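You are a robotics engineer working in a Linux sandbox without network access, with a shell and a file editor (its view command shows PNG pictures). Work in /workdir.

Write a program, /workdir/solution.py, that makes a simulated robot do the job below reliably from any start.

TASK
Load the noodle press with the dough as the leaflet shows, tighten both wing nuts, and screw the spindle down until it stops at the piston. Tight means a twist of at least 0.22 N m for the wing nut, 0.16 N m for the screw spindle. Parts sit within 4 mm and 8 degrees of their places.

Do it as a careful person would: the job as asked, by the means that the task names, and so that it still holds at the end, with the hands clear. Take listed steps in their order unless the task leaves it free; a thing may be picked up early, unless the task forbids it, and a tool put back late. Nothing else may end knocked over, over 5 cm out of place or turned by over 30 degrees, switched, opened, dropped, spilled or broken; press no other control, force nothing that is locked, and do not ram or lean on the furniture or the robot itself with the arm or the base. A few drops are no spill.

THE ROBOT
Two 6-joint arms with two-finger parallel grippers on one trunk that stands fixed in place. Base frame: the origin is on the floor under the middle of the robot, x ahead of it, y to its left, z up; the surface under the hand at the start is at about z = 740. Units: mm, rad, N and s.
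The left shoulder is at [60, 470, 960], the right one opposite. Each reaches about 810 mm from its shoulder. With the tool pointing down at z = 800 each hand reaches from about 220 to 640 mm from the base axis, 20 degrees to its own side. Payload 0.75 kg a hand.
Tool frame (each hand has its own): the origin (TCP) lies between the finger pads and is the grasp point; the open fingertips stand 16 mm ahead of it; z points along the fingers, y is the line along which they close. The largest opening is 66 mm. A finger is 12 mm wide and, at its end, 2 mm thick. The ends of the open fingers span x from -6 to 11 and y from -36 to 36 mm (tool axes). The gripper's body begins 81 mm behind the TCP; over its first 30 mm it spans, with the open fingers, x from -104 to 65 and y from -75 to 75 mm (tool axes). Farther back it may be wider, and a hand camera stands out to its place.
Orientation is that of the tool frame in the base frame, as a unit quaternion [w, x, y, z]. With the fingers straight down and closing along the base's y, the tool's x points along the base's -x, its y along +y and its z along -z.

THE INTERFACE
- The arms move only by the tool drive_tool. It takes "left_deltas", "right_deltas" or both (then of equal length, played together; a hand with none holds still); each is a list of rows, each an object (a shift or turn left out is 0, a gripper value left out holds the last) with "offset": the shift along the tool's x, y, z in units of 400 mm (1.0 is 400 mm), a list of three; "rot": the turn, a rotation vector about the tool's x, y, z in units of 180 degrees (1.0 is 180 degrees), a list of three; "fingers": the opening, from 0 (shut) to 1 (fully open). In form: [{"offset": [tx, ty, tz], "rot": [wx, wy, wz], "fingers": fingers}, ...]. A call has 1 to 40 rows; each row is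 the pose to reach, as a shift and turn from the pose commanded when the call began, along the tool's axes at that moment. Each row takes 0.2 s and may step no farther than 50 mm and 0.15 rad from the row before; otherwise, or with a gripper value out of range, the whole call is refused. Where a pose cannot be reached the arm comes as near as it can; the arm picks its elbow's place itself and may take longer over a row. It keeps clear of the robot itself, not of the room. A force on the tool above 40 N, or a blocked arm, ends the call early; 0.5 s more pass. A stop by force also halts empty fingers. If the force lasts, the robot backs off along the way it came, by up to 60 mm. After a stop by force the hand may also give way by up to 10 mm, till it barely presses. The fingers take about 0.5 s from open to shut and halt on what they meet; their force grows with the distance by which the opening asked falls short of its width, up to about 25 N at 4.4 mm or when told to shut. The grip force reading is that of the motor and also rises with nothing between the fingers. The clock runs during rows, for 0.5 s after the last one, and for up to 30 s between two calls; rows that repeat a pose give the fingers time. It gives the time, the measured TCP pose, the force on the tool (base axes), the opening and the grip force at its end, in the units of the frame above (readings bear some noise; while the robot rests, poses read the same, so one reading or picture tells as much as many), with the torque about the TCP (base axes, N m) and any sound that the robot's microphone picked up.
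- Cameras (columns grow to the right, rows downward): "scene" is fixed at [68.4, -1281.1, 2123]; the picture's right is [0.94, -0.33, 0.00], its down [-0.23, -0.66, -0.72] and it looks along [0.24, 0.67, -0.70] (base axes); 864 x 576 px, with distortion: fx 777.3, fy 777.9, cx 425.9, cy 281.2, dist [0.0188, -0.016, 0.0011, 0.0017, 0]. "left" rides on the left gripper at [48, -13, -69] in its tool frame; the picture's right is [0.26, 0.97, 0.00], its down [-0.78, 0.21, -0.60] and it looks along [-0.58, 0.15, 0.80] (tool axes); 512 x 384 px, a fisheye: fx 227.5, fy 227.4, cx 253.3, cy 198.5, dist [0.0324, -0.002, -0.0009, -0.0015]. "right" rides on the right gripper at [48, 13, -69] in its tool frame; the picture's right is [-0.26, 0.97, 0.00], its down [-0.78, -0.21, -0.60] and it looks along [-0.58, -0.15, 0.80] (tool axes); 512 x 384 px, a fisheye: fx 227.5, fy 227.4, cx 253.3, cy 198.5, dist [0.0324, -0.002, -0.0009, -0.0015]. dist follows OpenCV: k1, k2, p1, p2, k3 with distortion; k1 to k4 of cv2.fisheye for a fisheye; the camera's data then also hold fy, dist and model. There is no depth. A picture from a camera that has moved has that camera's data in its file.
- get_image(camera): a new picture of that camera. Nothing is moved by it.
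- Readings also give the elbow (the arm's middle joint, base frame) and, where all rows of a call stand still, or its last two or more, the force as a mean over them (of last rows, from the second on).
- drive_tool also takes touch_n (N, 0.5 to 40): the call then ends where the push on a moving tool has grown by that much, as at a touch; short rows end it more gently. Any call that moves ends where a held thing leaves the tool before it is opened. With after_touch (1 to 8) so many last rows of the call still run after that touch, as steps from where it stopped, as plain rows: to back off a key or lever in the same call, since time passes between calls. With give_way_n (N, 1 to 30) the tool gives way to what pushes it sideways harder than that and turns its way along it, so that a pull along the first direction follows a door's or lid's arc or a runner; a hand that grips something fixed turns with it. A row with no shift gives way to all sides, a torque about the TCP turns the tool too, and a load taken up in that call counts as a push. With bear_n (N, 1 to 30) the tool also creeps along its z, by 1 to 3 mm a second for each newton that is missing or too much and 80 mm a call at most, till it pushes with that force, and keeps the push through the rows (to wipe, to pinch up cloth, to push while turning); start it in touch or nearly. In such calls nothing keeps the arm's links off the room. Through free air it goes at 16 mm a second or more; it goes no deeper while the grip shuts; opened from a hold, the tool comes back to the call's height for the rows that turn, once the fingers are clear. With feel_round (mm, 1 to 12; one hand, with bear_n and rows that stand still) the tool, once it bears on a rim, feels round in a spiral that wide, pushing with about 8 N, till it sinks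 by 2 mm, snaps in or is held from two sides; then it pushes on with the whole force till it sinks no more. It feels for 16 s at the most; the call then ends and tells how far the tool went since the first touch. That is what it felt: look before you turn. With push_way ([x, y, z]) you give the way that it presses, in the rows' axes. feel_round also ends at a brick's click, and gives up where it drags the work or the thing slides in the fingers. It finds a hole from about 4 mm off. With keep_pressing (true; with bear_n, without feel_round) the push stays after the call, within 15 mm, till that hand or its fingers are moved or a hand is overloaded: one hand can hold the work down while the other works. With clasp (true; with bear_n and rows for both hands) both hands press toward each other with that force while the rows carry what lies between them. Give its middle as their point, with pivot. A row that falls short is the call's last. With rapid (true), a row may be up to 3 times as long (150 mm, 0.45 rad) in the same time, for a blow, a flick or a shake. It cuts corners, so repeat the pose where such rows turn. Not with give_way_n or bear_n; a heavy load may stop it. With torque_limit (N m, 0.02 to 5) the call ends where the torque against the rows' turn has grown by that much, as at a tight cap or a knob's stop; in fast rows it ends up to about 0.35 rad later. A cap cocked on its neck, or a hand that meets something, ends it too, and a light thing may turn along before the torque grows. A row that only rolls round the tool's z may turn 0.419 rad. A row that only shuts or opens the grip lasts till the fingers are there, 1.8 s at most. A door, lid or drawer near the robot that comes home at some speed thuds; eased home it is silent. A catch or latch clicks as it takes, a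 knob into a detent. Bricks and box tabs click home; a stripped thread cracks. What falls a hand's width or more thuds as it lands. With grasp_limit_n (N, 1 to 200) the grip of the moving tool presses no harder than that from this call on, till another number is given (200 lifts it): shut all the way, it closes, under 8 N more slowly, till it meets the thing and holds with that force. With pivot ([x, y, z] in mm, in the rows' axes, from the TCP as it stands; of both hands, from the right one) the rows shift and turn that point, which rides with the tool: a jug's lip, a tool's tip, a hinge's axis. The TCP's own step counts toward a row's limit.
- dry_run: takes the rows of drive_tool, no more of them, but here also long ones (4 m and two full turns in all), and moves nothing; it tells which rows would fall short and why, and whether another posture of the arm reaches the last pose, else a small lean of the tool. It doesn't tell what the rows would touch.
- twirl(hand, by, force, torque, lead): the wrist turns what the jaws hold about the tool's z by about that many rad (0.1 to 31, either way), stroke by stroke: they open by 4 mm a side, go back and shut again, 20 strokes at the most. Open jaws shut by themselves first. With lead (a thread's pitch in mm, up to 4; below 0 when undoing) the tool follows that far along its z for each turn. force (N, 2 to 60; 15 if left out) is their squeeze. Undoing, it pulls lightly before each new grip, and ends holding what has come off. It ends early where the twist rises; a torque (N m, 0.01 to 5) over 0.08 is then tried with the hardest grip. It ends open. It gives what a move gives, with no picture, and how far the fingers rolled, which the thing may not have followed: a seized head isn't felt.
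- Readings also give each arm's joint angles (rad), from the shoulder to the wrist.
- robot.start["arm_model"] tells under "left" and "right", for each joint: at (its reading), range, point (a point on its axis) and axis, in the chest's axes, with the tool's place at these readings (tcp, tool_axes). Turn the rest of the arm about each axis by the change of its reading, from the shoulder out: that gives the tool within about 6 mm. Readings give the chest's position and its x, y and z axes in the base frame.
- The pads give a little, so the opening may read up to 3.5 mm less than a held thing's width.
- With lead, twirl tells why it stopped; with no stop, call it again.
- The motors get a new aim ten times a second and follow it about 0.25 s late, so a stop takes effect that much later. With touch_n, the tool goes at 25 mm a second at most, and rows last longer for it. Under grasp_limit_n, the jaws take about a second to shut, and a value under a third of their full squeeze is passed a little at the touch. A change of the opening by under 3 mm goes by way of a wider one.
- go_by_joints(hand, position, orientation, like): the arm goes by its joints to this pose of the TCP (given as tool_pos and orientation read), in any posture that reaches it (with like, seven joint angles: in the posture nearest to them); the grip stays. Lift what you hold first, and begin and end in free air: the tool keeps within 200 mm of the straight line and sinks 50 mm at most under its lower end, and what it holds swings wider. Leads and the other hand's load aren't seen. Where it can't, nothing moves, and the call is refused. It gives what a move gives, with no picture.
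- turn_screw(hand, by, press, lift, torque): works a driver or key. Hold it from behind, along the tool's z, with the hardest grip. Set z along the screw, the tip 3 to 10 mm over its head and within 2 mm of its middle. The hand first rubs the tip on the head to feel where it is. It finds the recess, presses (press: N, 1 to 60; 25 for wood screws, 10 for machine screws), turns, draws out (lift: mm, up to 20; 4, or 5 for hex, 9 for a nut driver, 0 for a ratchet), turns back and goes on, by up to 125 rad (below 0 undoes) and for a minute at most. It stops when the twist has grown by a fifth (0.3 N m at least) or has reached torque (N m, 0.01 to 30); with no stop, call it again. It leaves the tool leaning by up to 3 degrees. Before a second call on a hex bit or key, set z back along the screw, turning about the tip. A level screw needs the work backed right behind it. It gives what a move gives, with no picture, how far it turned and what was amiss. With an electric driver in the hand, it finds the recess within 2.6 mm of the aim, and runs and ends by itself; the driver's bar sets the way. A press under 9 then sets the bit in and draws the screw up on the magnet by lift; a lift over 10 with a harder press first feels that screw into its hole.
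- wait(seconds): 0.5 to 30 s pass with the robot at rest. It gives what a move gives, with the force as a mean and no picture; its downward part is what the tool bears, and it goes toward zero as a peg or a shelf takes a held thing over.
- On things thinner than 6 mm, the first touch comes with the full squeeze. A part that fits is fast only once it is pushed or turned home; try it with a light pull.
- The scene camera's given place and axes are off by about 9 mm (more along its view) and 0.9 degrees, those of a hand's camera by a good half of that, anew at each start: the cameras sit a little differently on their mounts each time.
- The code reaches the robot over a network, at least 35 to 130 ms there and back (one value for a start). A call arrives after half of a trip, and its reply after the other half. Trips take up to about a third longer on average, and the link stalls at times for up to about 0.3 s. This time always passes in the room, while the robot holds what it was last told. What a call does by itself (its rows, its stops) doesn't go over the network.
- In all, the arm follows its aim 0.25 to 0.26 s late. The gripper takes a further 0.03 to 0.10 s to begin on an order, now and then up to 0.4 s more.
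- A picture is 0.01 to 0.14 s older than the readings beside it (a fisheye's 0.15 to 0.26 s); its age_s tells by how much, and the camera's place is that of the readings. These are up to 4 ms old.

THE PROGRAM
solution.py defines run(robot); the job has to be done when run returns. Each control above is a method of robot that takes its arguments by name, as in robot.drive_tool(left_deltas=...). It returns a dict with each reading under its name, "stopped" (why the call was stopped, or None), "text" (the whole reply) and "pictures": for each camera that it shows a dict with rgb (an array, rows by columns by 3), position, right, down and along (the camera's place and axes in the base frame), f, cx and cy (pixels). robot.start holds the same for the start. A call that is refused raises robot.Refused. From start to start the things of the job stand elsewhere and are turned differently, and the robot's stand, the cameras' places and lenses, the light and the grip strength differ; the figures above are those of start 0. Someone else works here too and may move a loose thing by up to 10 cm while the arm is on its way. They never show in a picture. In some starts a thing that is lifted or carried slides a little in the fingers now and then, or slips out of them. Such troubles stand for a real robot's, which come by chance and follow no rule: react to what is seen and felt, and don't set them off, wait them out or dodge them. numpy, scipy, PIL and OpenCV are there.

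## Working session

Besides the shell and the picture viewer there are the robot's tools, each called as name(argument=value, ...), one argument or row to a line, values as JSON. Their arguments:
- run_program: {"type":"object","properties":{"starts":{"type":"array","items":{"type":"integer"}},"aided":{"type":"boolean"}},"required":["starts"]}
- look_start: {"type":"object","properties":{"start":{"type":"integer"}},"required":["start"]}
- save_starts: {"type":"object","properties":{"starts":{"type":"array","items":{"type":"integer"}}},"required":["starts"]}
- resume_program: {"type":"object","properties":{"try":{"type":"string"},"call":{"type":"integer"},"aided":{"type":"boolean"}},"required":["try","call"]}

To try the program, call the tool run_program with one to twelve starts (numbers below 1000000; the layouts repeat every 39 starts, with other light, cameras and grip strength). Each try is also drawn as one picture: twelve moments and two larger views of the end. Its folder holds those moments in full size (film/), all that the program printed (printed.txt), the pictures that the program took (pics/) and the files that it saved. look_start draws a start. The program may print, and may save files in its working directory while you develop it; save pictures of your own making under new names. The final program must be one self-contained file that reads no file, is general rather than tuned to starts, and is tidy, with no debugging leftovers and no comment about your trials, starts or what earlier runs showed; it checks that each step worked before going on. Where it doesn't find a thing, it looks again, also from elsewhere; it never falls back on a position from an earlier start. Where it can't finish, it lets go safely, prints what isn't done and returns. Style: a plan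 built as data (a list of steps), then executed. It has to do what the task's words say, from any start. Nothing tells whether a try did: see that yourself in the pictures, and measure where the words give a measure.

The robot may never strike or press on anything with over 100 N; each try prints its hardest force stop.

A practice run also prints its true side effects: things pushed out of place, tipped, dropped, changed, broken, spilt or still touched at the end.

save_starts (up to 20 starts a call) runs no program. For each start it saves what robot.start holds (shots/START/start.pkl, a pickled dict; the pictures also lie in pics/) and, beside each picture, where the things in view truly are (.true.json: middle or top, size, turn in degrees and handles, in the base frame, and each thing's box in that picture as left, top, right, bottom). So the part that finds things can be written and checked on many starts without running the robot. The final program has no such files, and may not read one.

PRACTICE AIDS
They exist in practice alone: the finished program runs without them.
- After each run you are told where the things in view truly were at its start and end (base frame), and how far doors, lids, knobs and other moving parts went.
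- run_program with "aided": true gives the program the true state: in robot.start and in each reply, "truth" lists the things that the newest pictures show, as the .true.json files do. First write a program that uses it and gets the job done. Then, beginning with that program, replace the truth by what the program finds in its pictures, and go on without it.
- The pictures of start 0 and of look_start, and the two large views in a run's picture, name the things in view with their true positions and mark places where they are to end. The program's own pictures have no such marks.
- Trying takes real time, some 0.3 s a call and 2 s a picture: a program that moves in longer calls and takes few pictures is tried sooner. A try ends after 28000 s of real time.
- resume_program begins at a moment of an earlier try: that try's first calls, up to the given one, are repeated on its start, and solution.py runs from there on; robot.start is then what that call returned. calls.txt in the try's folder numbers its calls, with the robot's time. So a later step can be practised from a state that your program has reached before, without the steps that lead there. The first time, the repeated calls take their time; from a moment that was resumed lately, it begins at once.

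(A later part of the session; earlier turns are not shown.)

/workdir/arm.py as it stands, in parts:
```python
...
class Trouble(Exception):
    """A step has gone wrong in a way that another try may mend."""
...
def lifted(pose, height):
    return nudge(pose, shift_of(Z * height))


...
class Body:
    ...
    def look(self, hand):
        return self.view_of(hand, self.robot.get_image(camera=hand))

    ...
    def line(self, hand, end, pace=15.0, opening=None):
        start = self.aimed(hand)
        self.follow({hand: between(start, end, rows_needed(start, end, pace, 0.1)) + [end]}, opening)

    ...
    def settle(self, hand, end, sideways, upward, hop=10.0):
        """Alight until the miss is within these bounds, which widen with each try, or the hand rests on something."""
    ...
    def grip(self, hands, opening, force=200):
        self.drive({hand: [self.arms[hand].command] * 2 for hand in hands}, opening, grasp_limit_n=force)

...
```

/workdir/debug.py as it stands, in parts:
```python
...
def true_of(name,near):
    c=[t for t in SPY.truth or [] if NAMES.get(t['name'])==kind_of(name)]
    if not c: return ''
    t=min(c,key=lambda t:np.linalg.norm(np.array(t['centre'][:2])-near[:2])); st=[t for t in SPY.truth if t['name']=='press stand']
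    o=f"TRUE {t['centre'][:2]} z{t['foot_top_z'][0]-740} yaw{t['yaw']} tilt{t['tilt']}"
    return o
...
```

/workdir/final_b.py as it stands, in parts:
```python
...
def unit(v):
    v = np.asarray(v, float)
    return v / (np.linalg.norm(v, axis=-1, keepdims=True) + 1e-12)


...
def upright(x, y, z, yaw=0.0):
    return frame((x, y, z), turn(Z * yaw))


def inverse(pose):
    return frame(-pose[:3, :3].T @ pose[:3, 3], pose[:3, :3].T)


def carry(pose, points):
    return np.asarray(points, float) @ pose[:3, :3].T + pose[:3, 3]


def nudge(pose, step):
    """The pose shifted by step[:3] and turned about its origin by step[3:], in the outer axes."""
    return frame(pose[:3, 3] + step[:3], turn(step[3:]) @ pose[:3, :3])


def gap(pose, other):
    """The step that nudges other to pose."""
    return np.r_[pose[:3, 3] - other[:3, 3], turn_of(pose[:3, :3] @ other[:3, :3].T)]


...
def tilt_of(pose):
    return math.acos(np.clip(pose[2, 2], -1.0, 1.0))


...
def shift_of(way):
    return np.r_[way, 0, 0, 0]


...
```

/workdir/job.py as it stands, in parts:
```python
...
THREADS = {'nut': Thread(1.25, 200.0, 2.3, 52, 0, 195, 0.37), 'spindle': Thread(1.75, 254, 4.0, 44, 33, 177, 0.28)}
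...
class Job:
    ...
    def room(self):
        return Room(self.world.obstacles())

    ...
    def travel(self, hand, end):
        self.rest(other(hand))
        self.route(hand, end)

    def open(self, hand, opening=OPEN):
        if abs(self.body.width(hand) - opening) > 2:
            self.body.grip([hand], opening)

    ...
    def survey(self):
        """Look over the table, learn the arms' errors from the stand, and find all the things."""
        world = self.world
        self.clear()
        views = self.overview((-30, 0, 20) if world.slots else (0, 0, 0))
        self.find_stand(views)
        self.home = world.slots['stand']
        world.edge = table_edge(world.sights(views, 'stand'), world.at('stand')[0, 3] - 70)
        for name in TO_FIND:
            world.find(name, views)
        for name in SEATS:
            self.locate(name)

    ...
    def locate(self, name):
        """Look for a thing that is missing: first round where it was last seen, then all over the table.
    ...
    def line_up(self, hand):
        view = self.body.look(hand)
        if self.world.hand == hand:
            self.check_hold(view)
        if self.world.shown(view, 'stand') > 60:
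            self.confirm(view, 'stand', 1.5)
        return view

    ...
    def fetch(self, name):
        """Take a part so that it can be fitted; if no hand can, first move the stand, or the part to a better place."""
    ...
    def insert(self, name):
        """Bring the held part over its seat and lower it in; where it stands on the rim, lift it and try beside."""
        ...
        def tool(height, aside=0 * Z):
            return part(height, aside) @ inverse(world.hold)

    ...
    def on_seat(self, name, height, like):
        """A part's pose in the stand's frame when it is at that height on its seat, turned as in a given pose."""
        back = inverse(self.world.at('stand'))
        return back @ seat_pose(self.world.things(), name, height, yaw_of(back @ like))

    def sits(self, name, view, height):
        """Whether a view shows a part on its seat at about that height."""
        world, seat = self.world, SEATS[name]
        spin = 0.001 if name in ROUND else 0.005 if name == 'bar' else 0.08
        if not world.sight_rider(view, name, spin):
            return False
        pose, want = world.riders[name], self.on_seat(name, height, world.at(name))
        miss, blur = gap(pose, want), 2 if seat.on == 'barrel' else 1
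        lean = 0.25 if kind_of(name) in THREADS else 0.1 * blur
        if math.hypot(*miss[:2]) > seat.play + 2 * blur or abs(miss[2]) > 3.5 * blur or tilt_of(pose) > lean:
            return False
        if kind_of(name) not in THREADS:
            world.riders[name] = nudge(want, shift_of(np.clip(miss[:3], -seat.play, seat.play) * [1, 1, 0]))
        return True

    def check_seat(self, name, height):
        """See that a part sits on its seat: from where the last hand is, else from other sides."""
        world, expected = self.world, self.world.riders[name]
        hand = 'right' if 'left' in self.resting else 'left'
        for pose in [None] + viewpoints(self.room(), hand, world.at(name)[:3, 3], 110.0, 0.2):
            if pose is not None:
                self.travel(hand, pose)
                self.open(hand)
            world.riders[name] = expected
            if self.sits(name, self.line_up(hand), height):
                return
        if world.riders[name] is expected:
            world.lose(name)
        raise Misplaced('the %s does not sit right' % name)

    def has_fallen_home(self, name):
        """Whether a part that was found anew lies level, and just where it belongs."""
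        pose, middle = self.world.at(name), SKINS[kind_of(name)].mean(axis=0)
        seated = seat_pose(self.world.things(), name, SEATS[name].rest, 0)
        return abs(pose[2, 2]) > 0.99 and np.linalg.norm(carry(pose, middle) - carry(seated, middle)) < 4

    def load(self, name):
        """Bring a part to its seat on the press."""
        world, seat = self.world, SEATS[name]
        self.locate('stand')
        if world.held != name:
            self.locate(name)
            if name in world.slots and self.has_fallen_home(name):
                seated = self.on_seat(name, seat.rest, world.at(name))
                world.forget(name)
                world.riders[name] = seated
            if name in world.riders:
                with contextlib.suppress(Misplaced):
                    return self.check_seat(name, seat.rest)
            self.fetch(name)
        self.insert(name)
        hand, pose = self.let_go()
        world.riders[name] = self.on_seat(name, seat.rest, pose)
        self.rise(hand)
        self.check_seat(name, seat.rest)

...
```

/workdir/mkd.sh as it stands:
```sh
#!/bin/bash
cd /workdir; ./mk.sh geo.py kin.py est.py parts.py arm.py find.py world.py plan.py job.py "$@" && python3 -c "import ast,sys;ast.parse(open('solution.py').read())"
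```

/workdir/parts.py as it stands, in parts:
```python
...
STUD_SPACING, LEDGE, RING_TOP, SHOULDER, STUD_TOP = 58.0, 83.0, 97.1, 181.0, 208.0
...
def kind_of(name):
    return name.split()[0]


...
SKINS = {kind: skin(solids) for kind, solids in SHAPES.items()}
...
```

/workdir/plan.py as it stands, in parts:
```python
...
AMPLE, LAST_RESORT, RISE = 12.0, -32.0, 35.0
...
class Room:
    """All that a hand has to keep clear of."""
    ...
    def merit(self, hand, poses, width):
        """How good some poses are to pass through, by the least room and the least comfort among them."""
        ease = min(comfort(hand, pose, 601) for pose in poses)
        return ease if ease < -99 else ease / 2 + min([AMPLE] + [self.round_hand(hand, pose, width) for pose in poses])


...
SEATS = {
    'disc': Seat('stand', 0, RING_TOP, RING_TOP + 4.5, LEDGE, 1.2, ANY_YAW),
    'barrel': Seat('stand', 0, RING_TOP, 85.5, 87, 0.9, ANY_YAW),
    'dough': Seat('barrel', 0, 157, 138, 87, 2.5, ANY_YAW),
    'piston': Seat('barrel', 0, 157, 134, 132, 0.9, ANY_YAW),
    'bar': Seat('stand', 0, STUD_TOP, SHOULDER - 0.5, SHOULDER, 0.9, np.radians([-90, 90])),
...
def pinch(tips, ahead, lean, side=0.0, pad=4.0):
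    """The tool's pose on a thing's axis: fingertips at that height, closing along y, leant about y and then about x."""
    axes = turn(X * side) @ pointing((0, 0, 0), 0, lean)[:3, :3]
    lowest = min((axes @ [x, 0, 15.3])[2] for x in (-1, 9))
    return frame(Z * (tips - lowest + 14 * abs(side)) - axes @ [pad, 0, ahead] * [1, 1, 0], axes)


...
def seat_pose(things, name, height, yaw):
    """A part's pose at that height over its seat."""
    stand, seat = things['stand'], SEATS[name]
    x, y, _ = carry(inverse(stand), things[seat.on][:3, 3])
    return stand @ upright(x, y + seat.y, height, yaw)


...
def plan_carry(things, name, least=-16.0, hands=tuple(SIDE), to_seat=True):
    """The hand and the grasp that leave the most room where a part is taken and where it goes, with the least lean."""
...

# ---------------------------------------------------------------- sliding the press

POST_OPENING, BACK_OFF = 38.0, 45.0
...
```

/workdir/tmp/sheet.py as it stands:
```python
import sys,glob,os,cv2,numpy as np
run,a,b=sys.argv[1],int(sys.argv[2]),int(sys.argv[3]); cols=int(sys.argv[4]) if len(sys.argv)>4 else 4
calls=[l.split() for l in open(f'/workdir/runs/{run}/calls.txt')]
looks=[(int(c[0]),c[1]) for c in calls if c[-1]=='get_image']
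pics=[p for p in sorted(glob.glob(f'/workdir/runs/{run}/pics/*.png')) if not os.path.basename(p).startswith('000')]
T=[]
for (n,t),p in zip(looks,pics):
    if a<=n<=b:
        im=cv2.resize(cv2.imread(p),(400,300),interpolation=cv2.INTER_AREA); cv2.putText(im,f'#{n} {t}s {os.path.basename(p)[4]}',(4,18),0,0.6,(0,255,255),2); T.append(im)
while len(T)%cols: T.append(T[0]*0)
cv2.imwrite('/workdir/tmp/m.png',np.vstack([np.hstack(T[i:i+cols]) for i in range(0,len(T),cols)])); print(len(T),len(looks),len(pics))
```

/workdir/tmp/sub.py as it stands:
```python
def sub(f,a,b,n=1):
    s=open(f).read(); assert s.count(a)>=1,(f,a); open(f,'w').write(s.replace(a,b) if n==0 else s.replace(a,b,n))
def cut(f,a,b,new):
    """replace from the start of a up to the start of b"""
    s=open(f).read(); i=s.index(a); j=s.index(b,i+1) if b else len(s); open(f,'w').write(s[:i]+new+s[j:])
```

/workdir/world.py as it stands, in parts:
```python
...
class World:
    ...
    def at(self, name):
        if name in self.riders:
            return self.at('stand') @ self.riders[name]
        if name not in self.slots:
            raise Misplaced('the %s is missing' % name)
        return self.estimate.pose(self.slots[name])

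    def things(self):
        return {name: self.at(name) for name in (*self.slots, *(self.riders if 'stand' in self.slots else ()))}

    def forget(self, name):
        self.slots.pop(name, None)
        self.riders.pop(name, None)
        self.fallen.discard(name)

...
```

```bash
cd /workdir && python3 - <<'E'
import sys; sys.path.insert(0,'tmp')
from sub import *
sub('job.py','''        lean = 0.25 if kind_of(name) in THREADS else 0.1 * blur
        if math.hypot(*miss[:2]) > seat.play + 2 * blur or abs(miss[2]) > 3.5 * blur or tilt_of(pose) > lean:
''','''        lean, aside = 0.25 if kind_of(name) in THREADS else 0.1 * blur, 1.2 if name == 'disc' else 2 * blur
        if math.hypot(*miss[:2]) > seat.play + aside or abs(miss[2]) > 3.5 * blur or tilt_of(pose) > lean:
''')
sub('job.py','''    def check_seat(self, name, height):
        """See that a part sits on its seat: from where the last hand is, else from other sides."""
''','''    def check_seat(self, name, height, proofs=1):
        """See in so many views that a part sits on its seat: from where the last hand is, and from other sides."""
''')
sub('job.py','''            if self.sits(name, self.line_up(hand), height):
                return
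''','''            proofs -= self.sits(name, self.line_up(hand), height)
            if not proofs:
                return
''')
cut('job.py','    def has_fallen_home','        self.insert(name)\n','''    def off_seat(self, name):
        """How far a part's middle is from where it belongs."""
        middle, seated = SKINS[kind_of(name)].mean(axis=0), seat_pose(self.world.things(), name, SEATS[name].rest, 0)
        return carry(self.world.at(name), middle) - carry(seated, middle)

    def press_flat(self):
        """With shut fingers, press down the high side of the disc that has lodged aslant in the ring."""
        world, body = self.world, self.body
        high = unit(self.off_seat('disc') * [1, 1, 0])
        hand, poke = plan_poke(Room(world.things(), 'disc'), carry(world.at('stand'), Z * (LEDGE + 4)) + 17 * high)
        poke = inverse(world.at('stand')) @ poke
        self.travel(hand, lifted(world.at('stand') @ poke, RISE + 15))
        self.line_up(hand)
        body.grip([hand], 0, 15)
        body.settle(hand, lifted(world.at('stand') @ poke, 18), 1.5, 2.5)
        for step in (-3 * Z, -3 * Z - 4 * high, (RISE + 15) * Z):
            body.line(hand, nudge(world.at('stand') @ poke, shift_of(step)), 4.0)
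        self.open(hand)

    def mend_seat(self, name):
        """Give whether a part that has fallen onto the press sits on its seat, or can be pressed into it."""
        world, seat = self.world, SEATS[name]
        pose, miss = world.at(name), self.off_seat(name)
        lodged = name == 'disc' and 2.4 < math.hypot(*miss[:2]) < 10 and -3 < miss[2] < 14
        if lodged:
            self.press_flat()
        if lodged or (name in world.slots and abs(pose[2, 2]) > 0.99 and np.linalg.norm(miss) < 4):
            world.forget(name)
            world.riders[name] = self.on_seat(name, seat.rest, pose)
        if name in world.riders:
            with contextlib.suppress(Misplaced):
                self.check_seat(name, seat.rest, 2)
                return True
        return False

    def load(self, name):
        """Bring a part to its seat on the press."""
        world, seat = self.world, SEATS[name]
        self.locate('stand')
        if world.held != name:
            self.locate(name)
            if self.mend_seat(name):
                return
            self.fetch(name)
''')
sub('plan.py','''# ---------------------------------------------------------------- sliding the press
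''','''def plan_poke(room, place):
    """The hand, and the pose with the most room and the least lean, to touch a place with shut fingertips."""
    options = [(hand, upright(*place, yaw) @ pinch(0, 15.3, lean), lean)
               for hand in SIDE for yaw in ANY_YAW for lean in np.linspace(-0.75, 0.75, 7)]
    merits = [room.merit(hand, [lifted(pose, 12), lifted(pose, RISE + 15)], 0) - 4 * abs(lean)
              for hand, pose, lean in options]
    if max(merits) < -4:
        raise Trouble('there is no room for the fingers in the ring')
    return options[np.argmax(merits)][:2]


# ---------------------------------------------------------------- sliding the press
''')
E
sed -n '/def off_seat/,/def slide/p' job.py
```

```text
    def off_seat(self, name):
        """How far a part's middle is from where it belongs."""
        middle, seated = SKINS[kind_of(name)].mean(axis=0), seat_pose(self.world.things(), name, SEATS[name].rest, 0)
        return carry(self.world.at(name), middle) - carry(seated, middle)

    def press_flat(self):
        """With shut fingers, press down the high side of the disc that has lodged aslant in the ring."""
        world, body = self.world, self.body
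        high = unit(self.off_seat('disc') * [1, 1, 0])
        hand, poke = plan_poke(Room(world.things(), 'disc'), carry(world.at('stand'), Z * (LEDGE + 4)) + 17 * high)
        poke = inverse(world.at('stand')) @ poke
        self.travel(hand, lifted(world.at('stand') @ poke, RISE + 15))
        self.line_up(hand)
        body.grip([hand], 0, 15)
        body.settle(hand, lifted(world.at('stand') @ poke, 18), 1.5, 2.5)
        for step in (-3 * Z, -3 * Z - 4 * high, (RISE + 15) * Z):
            body.line(hand, nudge(world.at('stand') @ poke, shift_of(step)), 4.0)
        self.open(hand)

    def mend_seat(self, name):
        """Give whether a part that has fallen onto the press sits on its seat, or can be pressed into it."""
        world, seat = self.world, SEATS[name]
        pose, miss = world.at(name), self.off_seat(name)
        lodged = name == 'disc' and 2.4 < math.hypot(*miss[:2]) < 10 and -3 < miss[2] < 14
        if lodged:
            self.press_flat()
        if lodged or (name in world.slots and abs(pose[2, 2]) > 0.99 and np.linalg.norm(miss) < 4):
            world.forget(name)
            world.riders[name] = self.on_seat(name, seat.rest, pose)
        if name in world.riders:
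            with contextlib.suppress(Misplaced):
                self.check_seat(name, seat.rest, 2)
                return True
        return False

    def load(self, name):
        """Bring a part to its seat on the press."""
        world, seat = self.world, SEATS[name]
        self.locate('stand')
        if world.held != name:
            self.locate(name)
            if self.mend_seat(name):
                return
            self.fetch(name)
        self.insert(name)
        hand, pose = self.let_go()
        world.riders[name] = self.on_seat(name, seat.rest, pose)
        self.rise(hand)
        self.check_seat(name, seat.rest)

    # ------------------------------------------------------------ sliding the press

    def slide(self, corners):
```

```bash
cd /workdir && python3 - <<'E'
import sys; sys.path.insert(0,'tmp')
from sub import *
cut('job.py','    def press_flat','    def load(self','''    def suppose_seated(self, name):
        seated = self.on_seat(name, SEATS[name].rest, self.world.at(name))
        self.world.forget(name)
        self.world.riders[name] = seated

    def press_flat(self, high):
        """With shut fingers, press down the high side of the disc that has lodged aslant in the ring."""
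        world, body = self.world, self.body
        hand, poke = plan_poke(Room(world.things(), 'disc'), carry(world.at('stand'), Z * (LEDGE + 4)) + 17 * high)
        poke = inverse(world.at('stand')) @ poke
        self.travel(hand, lifted(world.at('stand') @ poke, 50))
        self.line_up(hand)
        body.grip([hand], 0, 15)
        body.settle(hand, lifted(world.at('stand') @ poke, 18), 1.5, 2.5)
        for step in (-3 * Z, -3 * Z - 4 * high, 50 * Z):
            body.line(hand, nudge(world.at('stand') @ poke, shift_of(step)), 4.0)
        self.open(hand)

    def has_fallen_home(self, name):
        """Whether a part has by itself come to sit on its seat; a disc that has lodged there is helped in."""
        world, rest = self.world, SEATS[name].rest
        if name in world.slots and abs(world.at(name)[2, 2]) > 0.99 and np.linalg.norm(self.off_seat(name)) < 4:
            self.suppose_seated(name)
        if name in world.riders:
            with contextlib.suppress(Misplaced):
                self.check_seat(name, rest, 2)
                return True
        self.locate(name)
        miss = self.off_seat(name)
        if name != 'disc' or math.hypot(*miss[:2]) > 10 or not -4 < miss[2] < 14:
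            return False
        self.press_flat(unit(miss * [1, 1, 0]))
        self.suppose_seated(name)
        self.check_seat(name, rest, 2)
        return True

''')
sub('job.py','if self.mend_seat(name):','if self.has_fallen_home(name):')
sub('job.py','''        world = self.world
        self.locate(name)
        plan = plan_carry(world.things(), name)
''','''        world = self.world
        plan = plan_carry(world.things(), name)
''')
sub('plan.py','lifted(pose, RISE + 15)], 0)','lifted(pose, 50)], 0)')
E
echo '{"last":3,"resume":"060_start433/ck2","lose":["disc","left"]}' > cfg.json; ./mkd.sh debug.py
```

```text
(no output)
```

resume_program(
  try="060_start433",
  call=43,
  aided=true,
)

```text
start 433: the program ran to its end; ended at 629 s after 216 calls; force stops 0; side effects: none; picture: runs/061_start433/film.png
truly, at the start (base frame, mm): noodle disc middle [559.0, 244.0, 782.0], turned 63.0 degrees; press barrel middle [441.0, 329.0, 775.0], turned -95.0 degrees; rice dough roll middle [290.0, -57.0, 762.0], turned 172.0 degrees; piston middle [316.0, -261.0, 762.0], turned 74.0 degrees; bridge bar middle [461.0, -400.0, 750.0], turned 159.0 degrees; wing nut middle [515.0, -182.0, 752.0], turned -90.0 degrees; wing nut middle [362.0, -321.0, 752.0], turned 179.0 degrees; screw spindle middle [531.0, 190.0, 786.0], turned -27.0 degrees; press stand middle [444.0, -30.0, 844.0], turned -90.0 degrees; leaflet middle [673.0, -211.0, 873.0], turned -85.0 degrees; steel saucer middle [320.0, 290.0, 745.0], turned 90.0 degrees; parts block middle [545.0, 217.0, 760.0], turned -117.0 degrees
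truly, at the end (base frame, mm): noodle disc middle [419.0, -33.0, 832.0], turned -141.0 degrees; press barrel middle [441.0, 329.0, 775.0], turned -95.0 degrees; rice dough roll middle [290.0, -57.0, 762.0], turned 172.0 degrees; piston middle [316.0, -261.0, 762.0], turned 74.0 degrees; bridge bar middle [461.0, -400.0, 750.0], turned 159.0 degrees; wing nut middle [515.0, -182.0, 752.0], turned -90.0 degrees; wing nut middle [362.0, -321.0, 752.0], turned 179.0 degrees; screw spindle middle [531.0, 190.0, 786.0], turned -27.0 degrees; parts block middle [545.0, 217.0, 760.0], turned -117.0 degrees; press stand middle [444.0, -30.0, 844.0], turned -90.0 degrees; leaflet middle [673.0, -211.0, 873.0], turned -85.0 degrees
While trying to lay the disc in the ring: the disc does not sit right.
  #58
While trying to lay the disc in the ring: the disc does not sit right.
  #83
While trying to lay the disc in the ring: the disc does not sit right.
  #107
While trying to lay the disc in the ring: the disc does not sit right.
  #130
While trying to lay the disc in the ring: the disc does not sit right.
  #154
While trying to lay the disc in the ring: the disc does not sit right.
  #177
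While trying to lay the disc in the ring: the disc does not sit right.
  #201
While trying to lay the disc in the ring: the disc does not sit right.
  #224
While trying to lay the disc in the ring: the disc does not sit right.
FAILED lay the disc in the ring
2@33 end@249 t629 cpu41 pics94
```

```bash
cd /workdir && cut -c1-190 runs/061_start433/trace.txt | head -40; python3 - <<'E'
import pickle,numpy as np
L=pickle.load(open('runs/061_start433/log.pkl','rb'))
for i,(n,kw,r) in enumerate(L[:42]):
    if n=='drive_tool':
        h='left' if 'left_deltas' in kw else 'right'
        print(i,h,len(kw[h+'_deltas']),r[h+'_tool_pos'],r[h+'_force'],r[h+'_grip_width'])
E
python3 tmp/sheet.py 061_start433 0 90 4
```

```text
#33 t106 STEP 2 lay the disc in the ring
#42 t127   sight disc p17 0.86 [418.7 -32.4] 146.0 d [-0.1  0.1] TRUE [419.0, -33.0] z78.0 yaw-141.0 tilt159
#42 t127   sight disc p17 0.90 [418.5 -32.6] 146.0 d [-0.2 -0.2] TRUE [419.0, -33.0] z78.0 yaw-141.0 tilt159
#42 t127   sight disc p17 0.85 [418.5 -32.6] 146.0 d [-0.  0.] TRUE [419.0, -33.0] z78.0 yaw-141.0 tilt159
#42 t127  find disc True
#44 t142   sight stand p18 0.69 [418.  -30.2] 0.1 d [-1.   1.4] 
#45 t146   grip [(0.0, 16.9)] F [[-2.5, -4.1, 0.6]]
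#46 t148   alight hop10 [ 2.3 -1.2  1.3 -0.2 -0.  -0.4] F [1.5, 0.5, 2.5]
#47 t150   alight hop10 [ 0.   0.7 -0.3  0.3 -0.   0.3] F [0.6, -0.2, 2.1]
#52 t158   sight stand p19 0.70 [417.8 -30. ] 0.1 d [-0.3  0.2] 
#52 t158   rider disc p19 0.12 0.06 0.85 MOVED d [ -0.6  -3.8   7.5 -19.7   5.2   0. ] [-0.6 -3.8 90.5] tilt 20.1 TRUE [419.0, -33.0] z77.0 yaw-141.0 tilt159
#54 t163   sight stand p20 0.67 [418.6 -31. ] 0.2 d [ 0.8 -0.9] 
#54 t163   rider disc p20 0.41 0.42 0.8 MOVED d [ -1.   -3.9   7.4 -19.3   5.1   0. ] [-1.  -3.9 90.4] tilt 19.8 TRUE [419.0, -33.0] z77.0 yaw-141.0 tilt159
#56 t167   sight stand p21 0.66 [418.6 -31.2] 0.2 d [ 0.  -0.3] 
#56 t167   rider disc p21 0.47 0.43 0.96 MOVED d [ -1.   -3.9   7.5 -17.7   4.4  -0. ] [-1.  -3.9 90.5] tilt 18.0 TRUE [419.0, -33.0] z77.0 yaw-141.0 tilt159
#58 t173   sight stand p22 0.68 [419.  -31.2] -0.0 d [0.5 0. ] 
#58 t173   rider disc p22 0.61 0.64 0.0  d [-0.  -0.8 -0.1  0.  -0.  -0. ] [-0.  -0.8 82.9] tilt 0.2 TRUE [419.0, -33.0] z77.0 yaw-141.0 tilt159
#58 t173 RECOVER the disc does not sit right
#59 t173   sight stand p23 0.69 [418.9 -31.2] 0.1 d [-0.1 -0. ] 
#59 t173   rider disc p23 0.58 0.66 0.96 MOVED d [-1.5 -4.   4.3 -2.5 -0.5 -0. ] [-1.6 -4.8 87.3] tilt 2.3 TRUE [419.0, -33.0] z77.0 yaw-141.0 tilt159
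#61 t177   sight stand p24 0.69 [418.2 -31.1] 0.1 d [-0.8  0.1] 
#61 t177   rider disc p24 0.39 0.45 0.79 MOVED d [ -1.2  -2.9   7.4 -19.4   4.9   0. ] [-1.2 -3.6 90.4] tilt 19.8 TRUE [419.0, -33.0] z77.0 yaw-141.0 tilt159
#63 t181   sight stand p25 0.66 [418.3 -31. ] 0.3 d [0.1 0.2] 
#63 t181   rider disc p25 0.42 0.43 0.75 MOVED d [ -1.   -3.    8.4 -19.7   5.7   0. ] [-1.  -3.8 91.4] tilt 20.3 TRUE [419.0, -33.0] z77.0 yaw-141.0 tilt159
#65 t187   sight stand p26 0.68 [418.6 -31.5] 0.1 d [ 0.3 -0.5] 
#65 t187   rider disc p26 0.58 0.62 0.96 MOVED d [-1.2 -4.1  4.6 -2.7 -0.2 -0. ] [-1.3 -4.9 87.6] tilt 2.4 TRUE [419.0, -33.0] z77.0 yaw-141.0 tilt159
#68 t196   sight stand p27 0.72 [418.6 -29.7] 0.0 d [0.  1.8] 
#69 t197   grip [(0.0, 24.6)] F [[2.0, -3.0, 0.9]]
#70 t200   alight hop10 [-1.2 -1.8  2.6 -0.1 -0.2 -0.1] F [0.9, -1.6, 2.7]
#71 t202   alight hop10 [-2.1 -1.7 -0.1 -0.3 -0.1 -0.3] F [0.2, -0.7, 2.8]
#72 t204   alight hop10 [ 0.5 -0.3  0.9 -0.2 -0.1  0.1] F [-0.4, -1.8, 1.9]
#77 t211   sight stand p28 0.68 [418.8 -29.8] -0.2 d [ 0.2 -0.1] 
#77 t211   rider disc p28 0.1 0.55 0.67 MOVED d [ -2.7  -4.    7.6 -19.5   2.7   0. ] [-2.7 -4.  90.6] tilt 19.6 TRUE [419.0, -33.0] z77.0 yaw-141.0 tilt159
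#79 t215   sight stand p29 0.74 [418.9 -30.8] -0.1 d [ 0.1 -1.1] 
#79 t215   rider disc p29 0.24 0.86 MOVED d [-0.9 -4.1  2.9  0.2 -0.6  0. ] [-0.9 -4.1 85.9] tilt 0.6 TRUE [419.0, -33.0] z77.0 yaw-141.0 tilt159
#81 t219   sight stand p30 0.70 [418.6 -31.5] -0.1 d [-0.3 -0.7] 
#81 t219   rider disc p30 0.25 0.95 MOVED d [-0.4 -4.4  1.9  0.2 -1.   0. ] [-0.4 -4.4 84.9] tilt 1.0 TRUE [419.0, -33.0] z77.0 yaw-141.0 tilt159
#83 t225   sight stand p31 0.68 [418.9 -30.5] -0.0 d [0.2 0.9] 
#83 t225   rider disc p31 0.24 0.86 MOVED d [-0.4 -3.8  2.6 -0.8 -1.5  0. ] [-0.4 -3.8 85.6] tilt 1.6 TRUE [419.0, -33.0] z77.0 yaw-141.0 tilt159
#83 t225 RECOVER the disc does not sit right
2 left 32 [329.7, 378.5, 1051.6] [4.0, -2.9, 2.5] 0.0
4 right 13 [360.4, -96.8, 945.1] [-3.5, -4.0, -0.9] 66.0
6 right 15 [326.6, -48.0, 941.3] [-1.8, -5.2, -0.5] 66.0
8 right 26 [416.9, -136.1, 1007.6] [4.8, 4.0, 1.7] 66.0
10 right 16 [401.9, -45.0, 892.9] [0.0, 0.9, 3.0] 66.0
12 right 2 [400.6, -46.7, 889.6] [-2.5, -4.1, 0.6] 0.0
13 right 8 [401.6, -44.5, 860.8] [1.5, 0.5, 2.5] 0.0
14 right 7 [399.5, -42.7, 859.4] [0.6, -0.2, 2.1] 0.0
15 right 7 [402.6, -39.4, 851.7] [-0.1, 0.8, 9.9] 0.0
16 right 2 [405.2, -35.6, 850.5] [-0.3, 1.2, 6.0] 0.0
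17 right 15 [399.9, -43.4, 891.7] [0.3, 0.4, -4.1] 0.0
18 right 2 [399.7, -42.0, 893.5] [2.0, 2.4, -2.6] 65.7
20 right 19 [396.1, -55.3, 994.5] [6.1, 7.1, 0.5] 65.7
22 right 15 [384.0, -35.8, 991.2] [-5.3, -6.6, -1.3] 65.7
24 right 26 [417.4, -75.5, 1058.4] [-0.3, -0.7, -1.8] 65.7
27 right 15 [398.2, -57.0, 994.8] [5.7, 8.1, 2.1] 65.7
29 right 15 [397.5, -35.1, 932.7] [-3.4, -5.1, 0.1] 65.7
31 right 26 [419.3, -77.2, 1057.0] [0.6, 0.9, -1.7] 65.7
33 right 13 [328.1, -372.6, 1052.9] [3.9, 1.7, 1.5] 65.7
34 left 22 [411.8, -41.9, 890.7] [3.2, -3.6, 1.6] 0.0
36 left 2 [411.6, -41.9, 890.5] [2.0, -3.0, 0.9] 0.0
37 left 9 [410.6, -39.8, 859.4] [0.9, -1.6, 2.7] 0.0
38 left 7 [409.8, -39.6, 856.7] [0.2, -0.7, 2.8] 0.0
39 left 7 [412.3, -38.2, 857.7] [-0.4, -1.8, 1.9] 0.0
40 left 7 [423.8, -33.7, 849.5] [0.3, 3.3, 10.3] 0.0
41 left 2 [422.3, -31.0, 849.2] [4.3, -5.4, 2.7] 0.0
32 97 80
```

View /workdir/tmp/m.png

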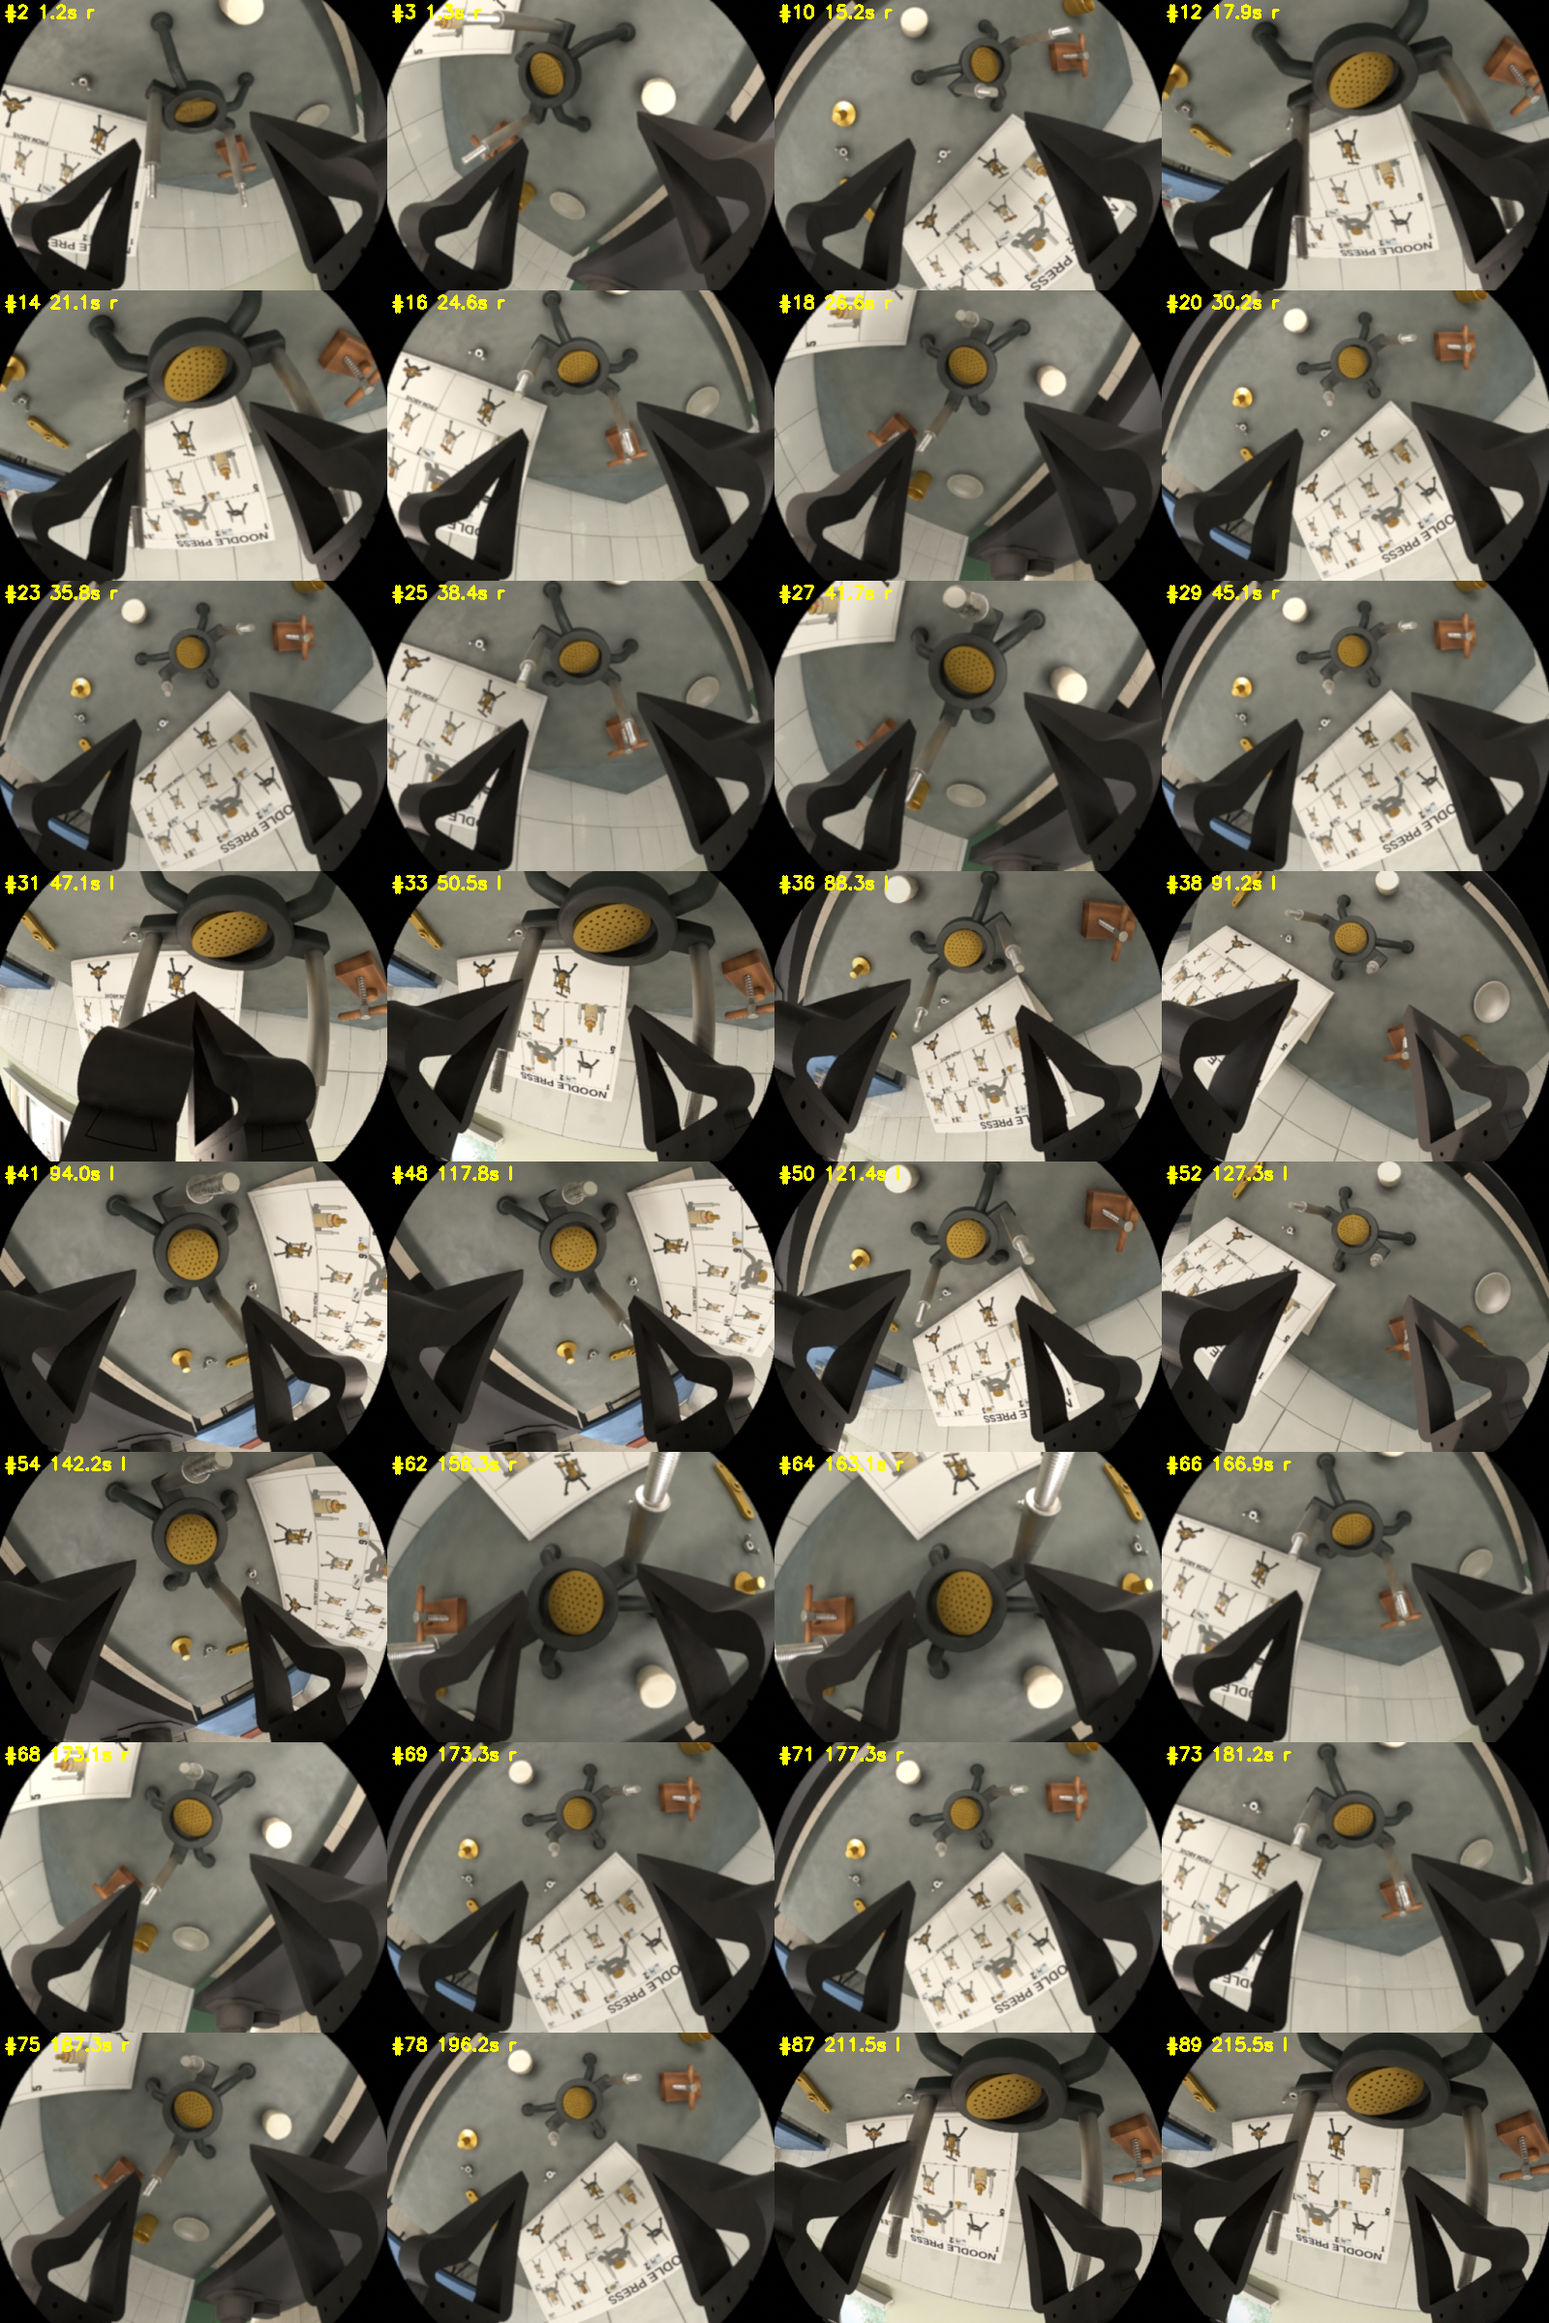

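```bash
cd /workdir && ls runs/061_start433/pics/*.png | sed -n 1,22p | xargs -n1 basename | tr '\n' ' '; python3 - <<'E'
import cv2,glob,numpy as np
P=[p for p in sorted(glob.glob('/workdir/runs/061_start433/pics/*.png')) if '000_' not in p]
def crop(k,cx,cy,r=70):
    im=cv2.imread(P[k]).astype(np.float32); cx,cy=int(cx*1.306),int(cy*1.306); y0=max(cy-r,0)
    c=im[y0:y0+2*r,cx-r:cx+r]; c=255*(c/255)**0.55
    return cv2.resize(c.astype(np.uint8),(490,490),interpolation=cv2.INTER_CUBIC)
cv2.imwrite('/workdir/tmp/m.png',np.hstack([crop(3,203,80),crop(13,228,60),crop(21,190,150)]))
E
```

```text
060_right.png 063_right.png 065_right.png 068_right.png 077_right.png 080_right.png 082_right.png 085_right.png 086_right.png 088_right.png 090_right.png 093_right.png 096_left.png 107_left.png 109_left.png 111_left.png 114_left.png 116_left.png 118_left.png 120_left.png 123_left.png 127_right.png 
```

View /workdir/tmp/m.png

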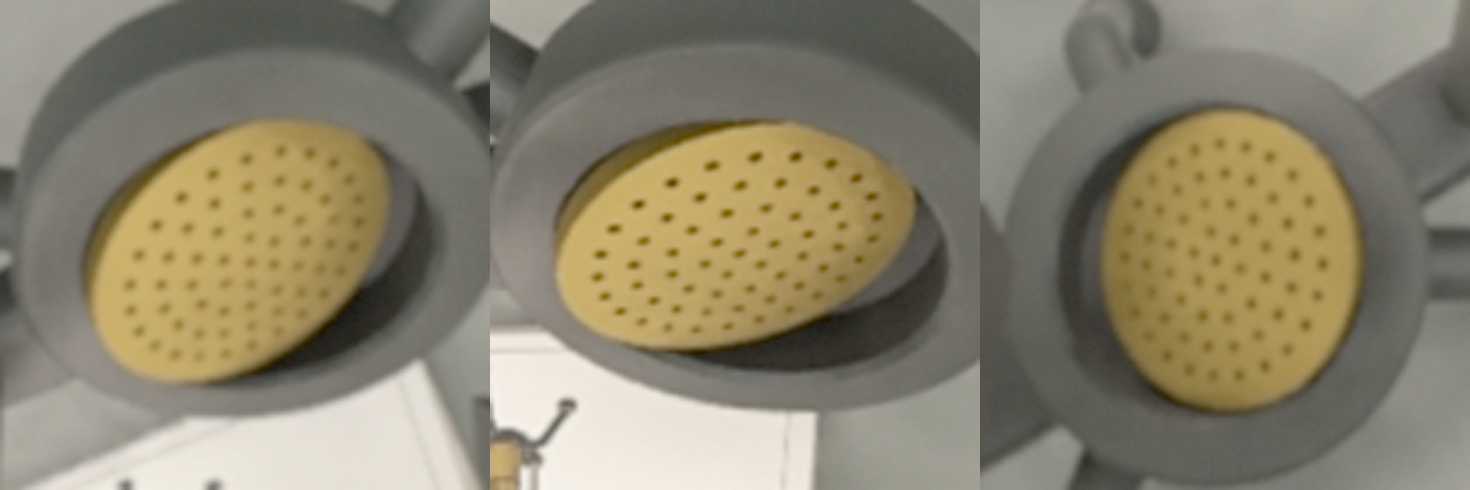

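```bash
cd /workdir && cat > poke.py <<'E'


# ---------------------------------------------------------------- practice only
def press_flat_(self, high):
    world, body = self.world, self.body
    cfg=json.load(open('/workdir/cfg.json'))
    for r,steps in cfg['pokes']:
        room=Room(world.things(),'disc'); place=carry(world.at('stand'), Z * (LEDGE + 4)) + r * high
        options = [(hand, upright(*place, yaw) @ pinch(0, 15.3, lean), lean) for hand in SIDE for yaw in ANY_YAW for lean in np.linspace(-0.75, 0.75, 7)]
        merits = [min(room.merit(hand, [lifted(pose, 14), lifted(pose, 50)], 0),3) - 8 * abs(lean) for hand, pose, lean in options]
        hand,poke,lean=options[np.argmax(merits)]
        poke = inverse(world.at('stand')) @ poke
        self.travel(hand, lifted(world.at('stand') @ poke, 50))
        self.line_up(hand)
        body.grip([hand], 0, 15)
        body.settle(hand, lifted(world.at('stand') @ poke, 20), 1.0, 2.5)
        print('poke',r,hand,lean)
        for dz,dr in steps:
            body.line(hand, nudge(world.at('stand') @ poke, shift_of(dz*Z+dr*high)), 4.0)
            g=gap(body.tool(hand),world.at('stand')@poke)[:3]; body.look(hand)
            print('  ',dz,dr,f'at r{r+g[:2]@high[:2]:.1f} z{87+g[2]:.1f}',body.reply[hand+'_force'],true_of('disc',place))
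        body.line(hand, lifted(world.at('stand') @ poke, 50), 6.0); body.look(hand); print('   up',true_of('disc',place))
    raise KeyboardInterrupt
Job.press_flat=press_flat_
E
echo '{"last":3,"resume":"060_start433/ck2","lose":["disc","left"],"pokes":[[20,[[-3,0],[-15,0],[-27,0],[-37,0]]],[10,[[-3,0],[-10,-10],[-10,-20],[-10,-30]]]]}' > cfg.json; ./mkd.sh debug.py poke.py
```

```text
(no output)
```

resume_program(
  try="060_start433",
  call=43,
  aided=true,
)

```text
start 433: the program ran to its end; ended at 262 s after 77 calls; force stops 0; side effects: none; picture: runs/062_start433/film.png
truly, at the start (base frame, mm): noodle disc middle [559.0, 244.0, 782.0], turned 63.0 degrees; press barrel middle [441.0, 329.0, 775.0], turned -95.0 degrees; rice dough roll middle [290.0, -57.0, 762.0], turned 172.0 degrees; piston middle [316.0, -261.0, 762.0], turned 74.0 degrees; bridge bar middle [461.0, -400.0, 750.0], turned 159.0 degrees; wing nut middle [515.0, -182.0, 752.0], turned -90.0 degrees; wing nut middle [362.0, -321.0, 752.0], turned 179.0 degrees; screw spindle middle [531.0, 190.0, 786.0], turned -27.0 degrees; press stand middle [444.0, -30.0, 844.0], turned -90.0 degrees; leaflet middle [673.0, -211.0, 873.0], turned -85.0 degrees; steel saucer middle [320.0, 290.0, 745.0], turned 90.0 degrees; parts block middle [545.0, 217.0, 760.0], turned -117.0 degrees
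truly, at the end (base frame, mm): noodle disc middle [421.0, -31.0, 825.0], turned -44.0 degrees; press barrel middle [421.0, -30.0, 862.0], turned -130.0 degrees; rice dough roll middle [290.0, -57.0, 762.0], turned 172.0 degrees; piston middle [316.0, -261.0, 762.0], turned 74.0 degrees; bridge bar middle [461.0, -400.0, 750.0], turned 159.0 degrees; wing nut middle [515.0, -182.0, 752.0], turned -90.0 degrees; wing nut middle [362.0, -321.0, 752.0], turned 179.0 degrees; screw spindle middle [531.0, 190.0, 786.0], turned -27.0 degrees; press stand middle [444.0, -30.0, 844.0], turned -90.0 degrees; leaflet middle [673.0, -211.0, 873.0], turned -85.0 degrees; parts block middle [545.0, 217.0, 760.0], turned -117.0 degrees; steel saucer middle [318.0, 303.0, 745.0], turned 90.0 degrees
While trying to lay the disc in the ring: stopped in row 19 (left hand): the held thing left the tool; the commanded pose is now the measured one.
  #35
While trying to lay the disc in the ring: stopped in row 10 (left hand): the held thing left the tool; the commanded pose is now the measured one.
  #58
2@33 3@91 end@110 t262 cpu24 pics36
```

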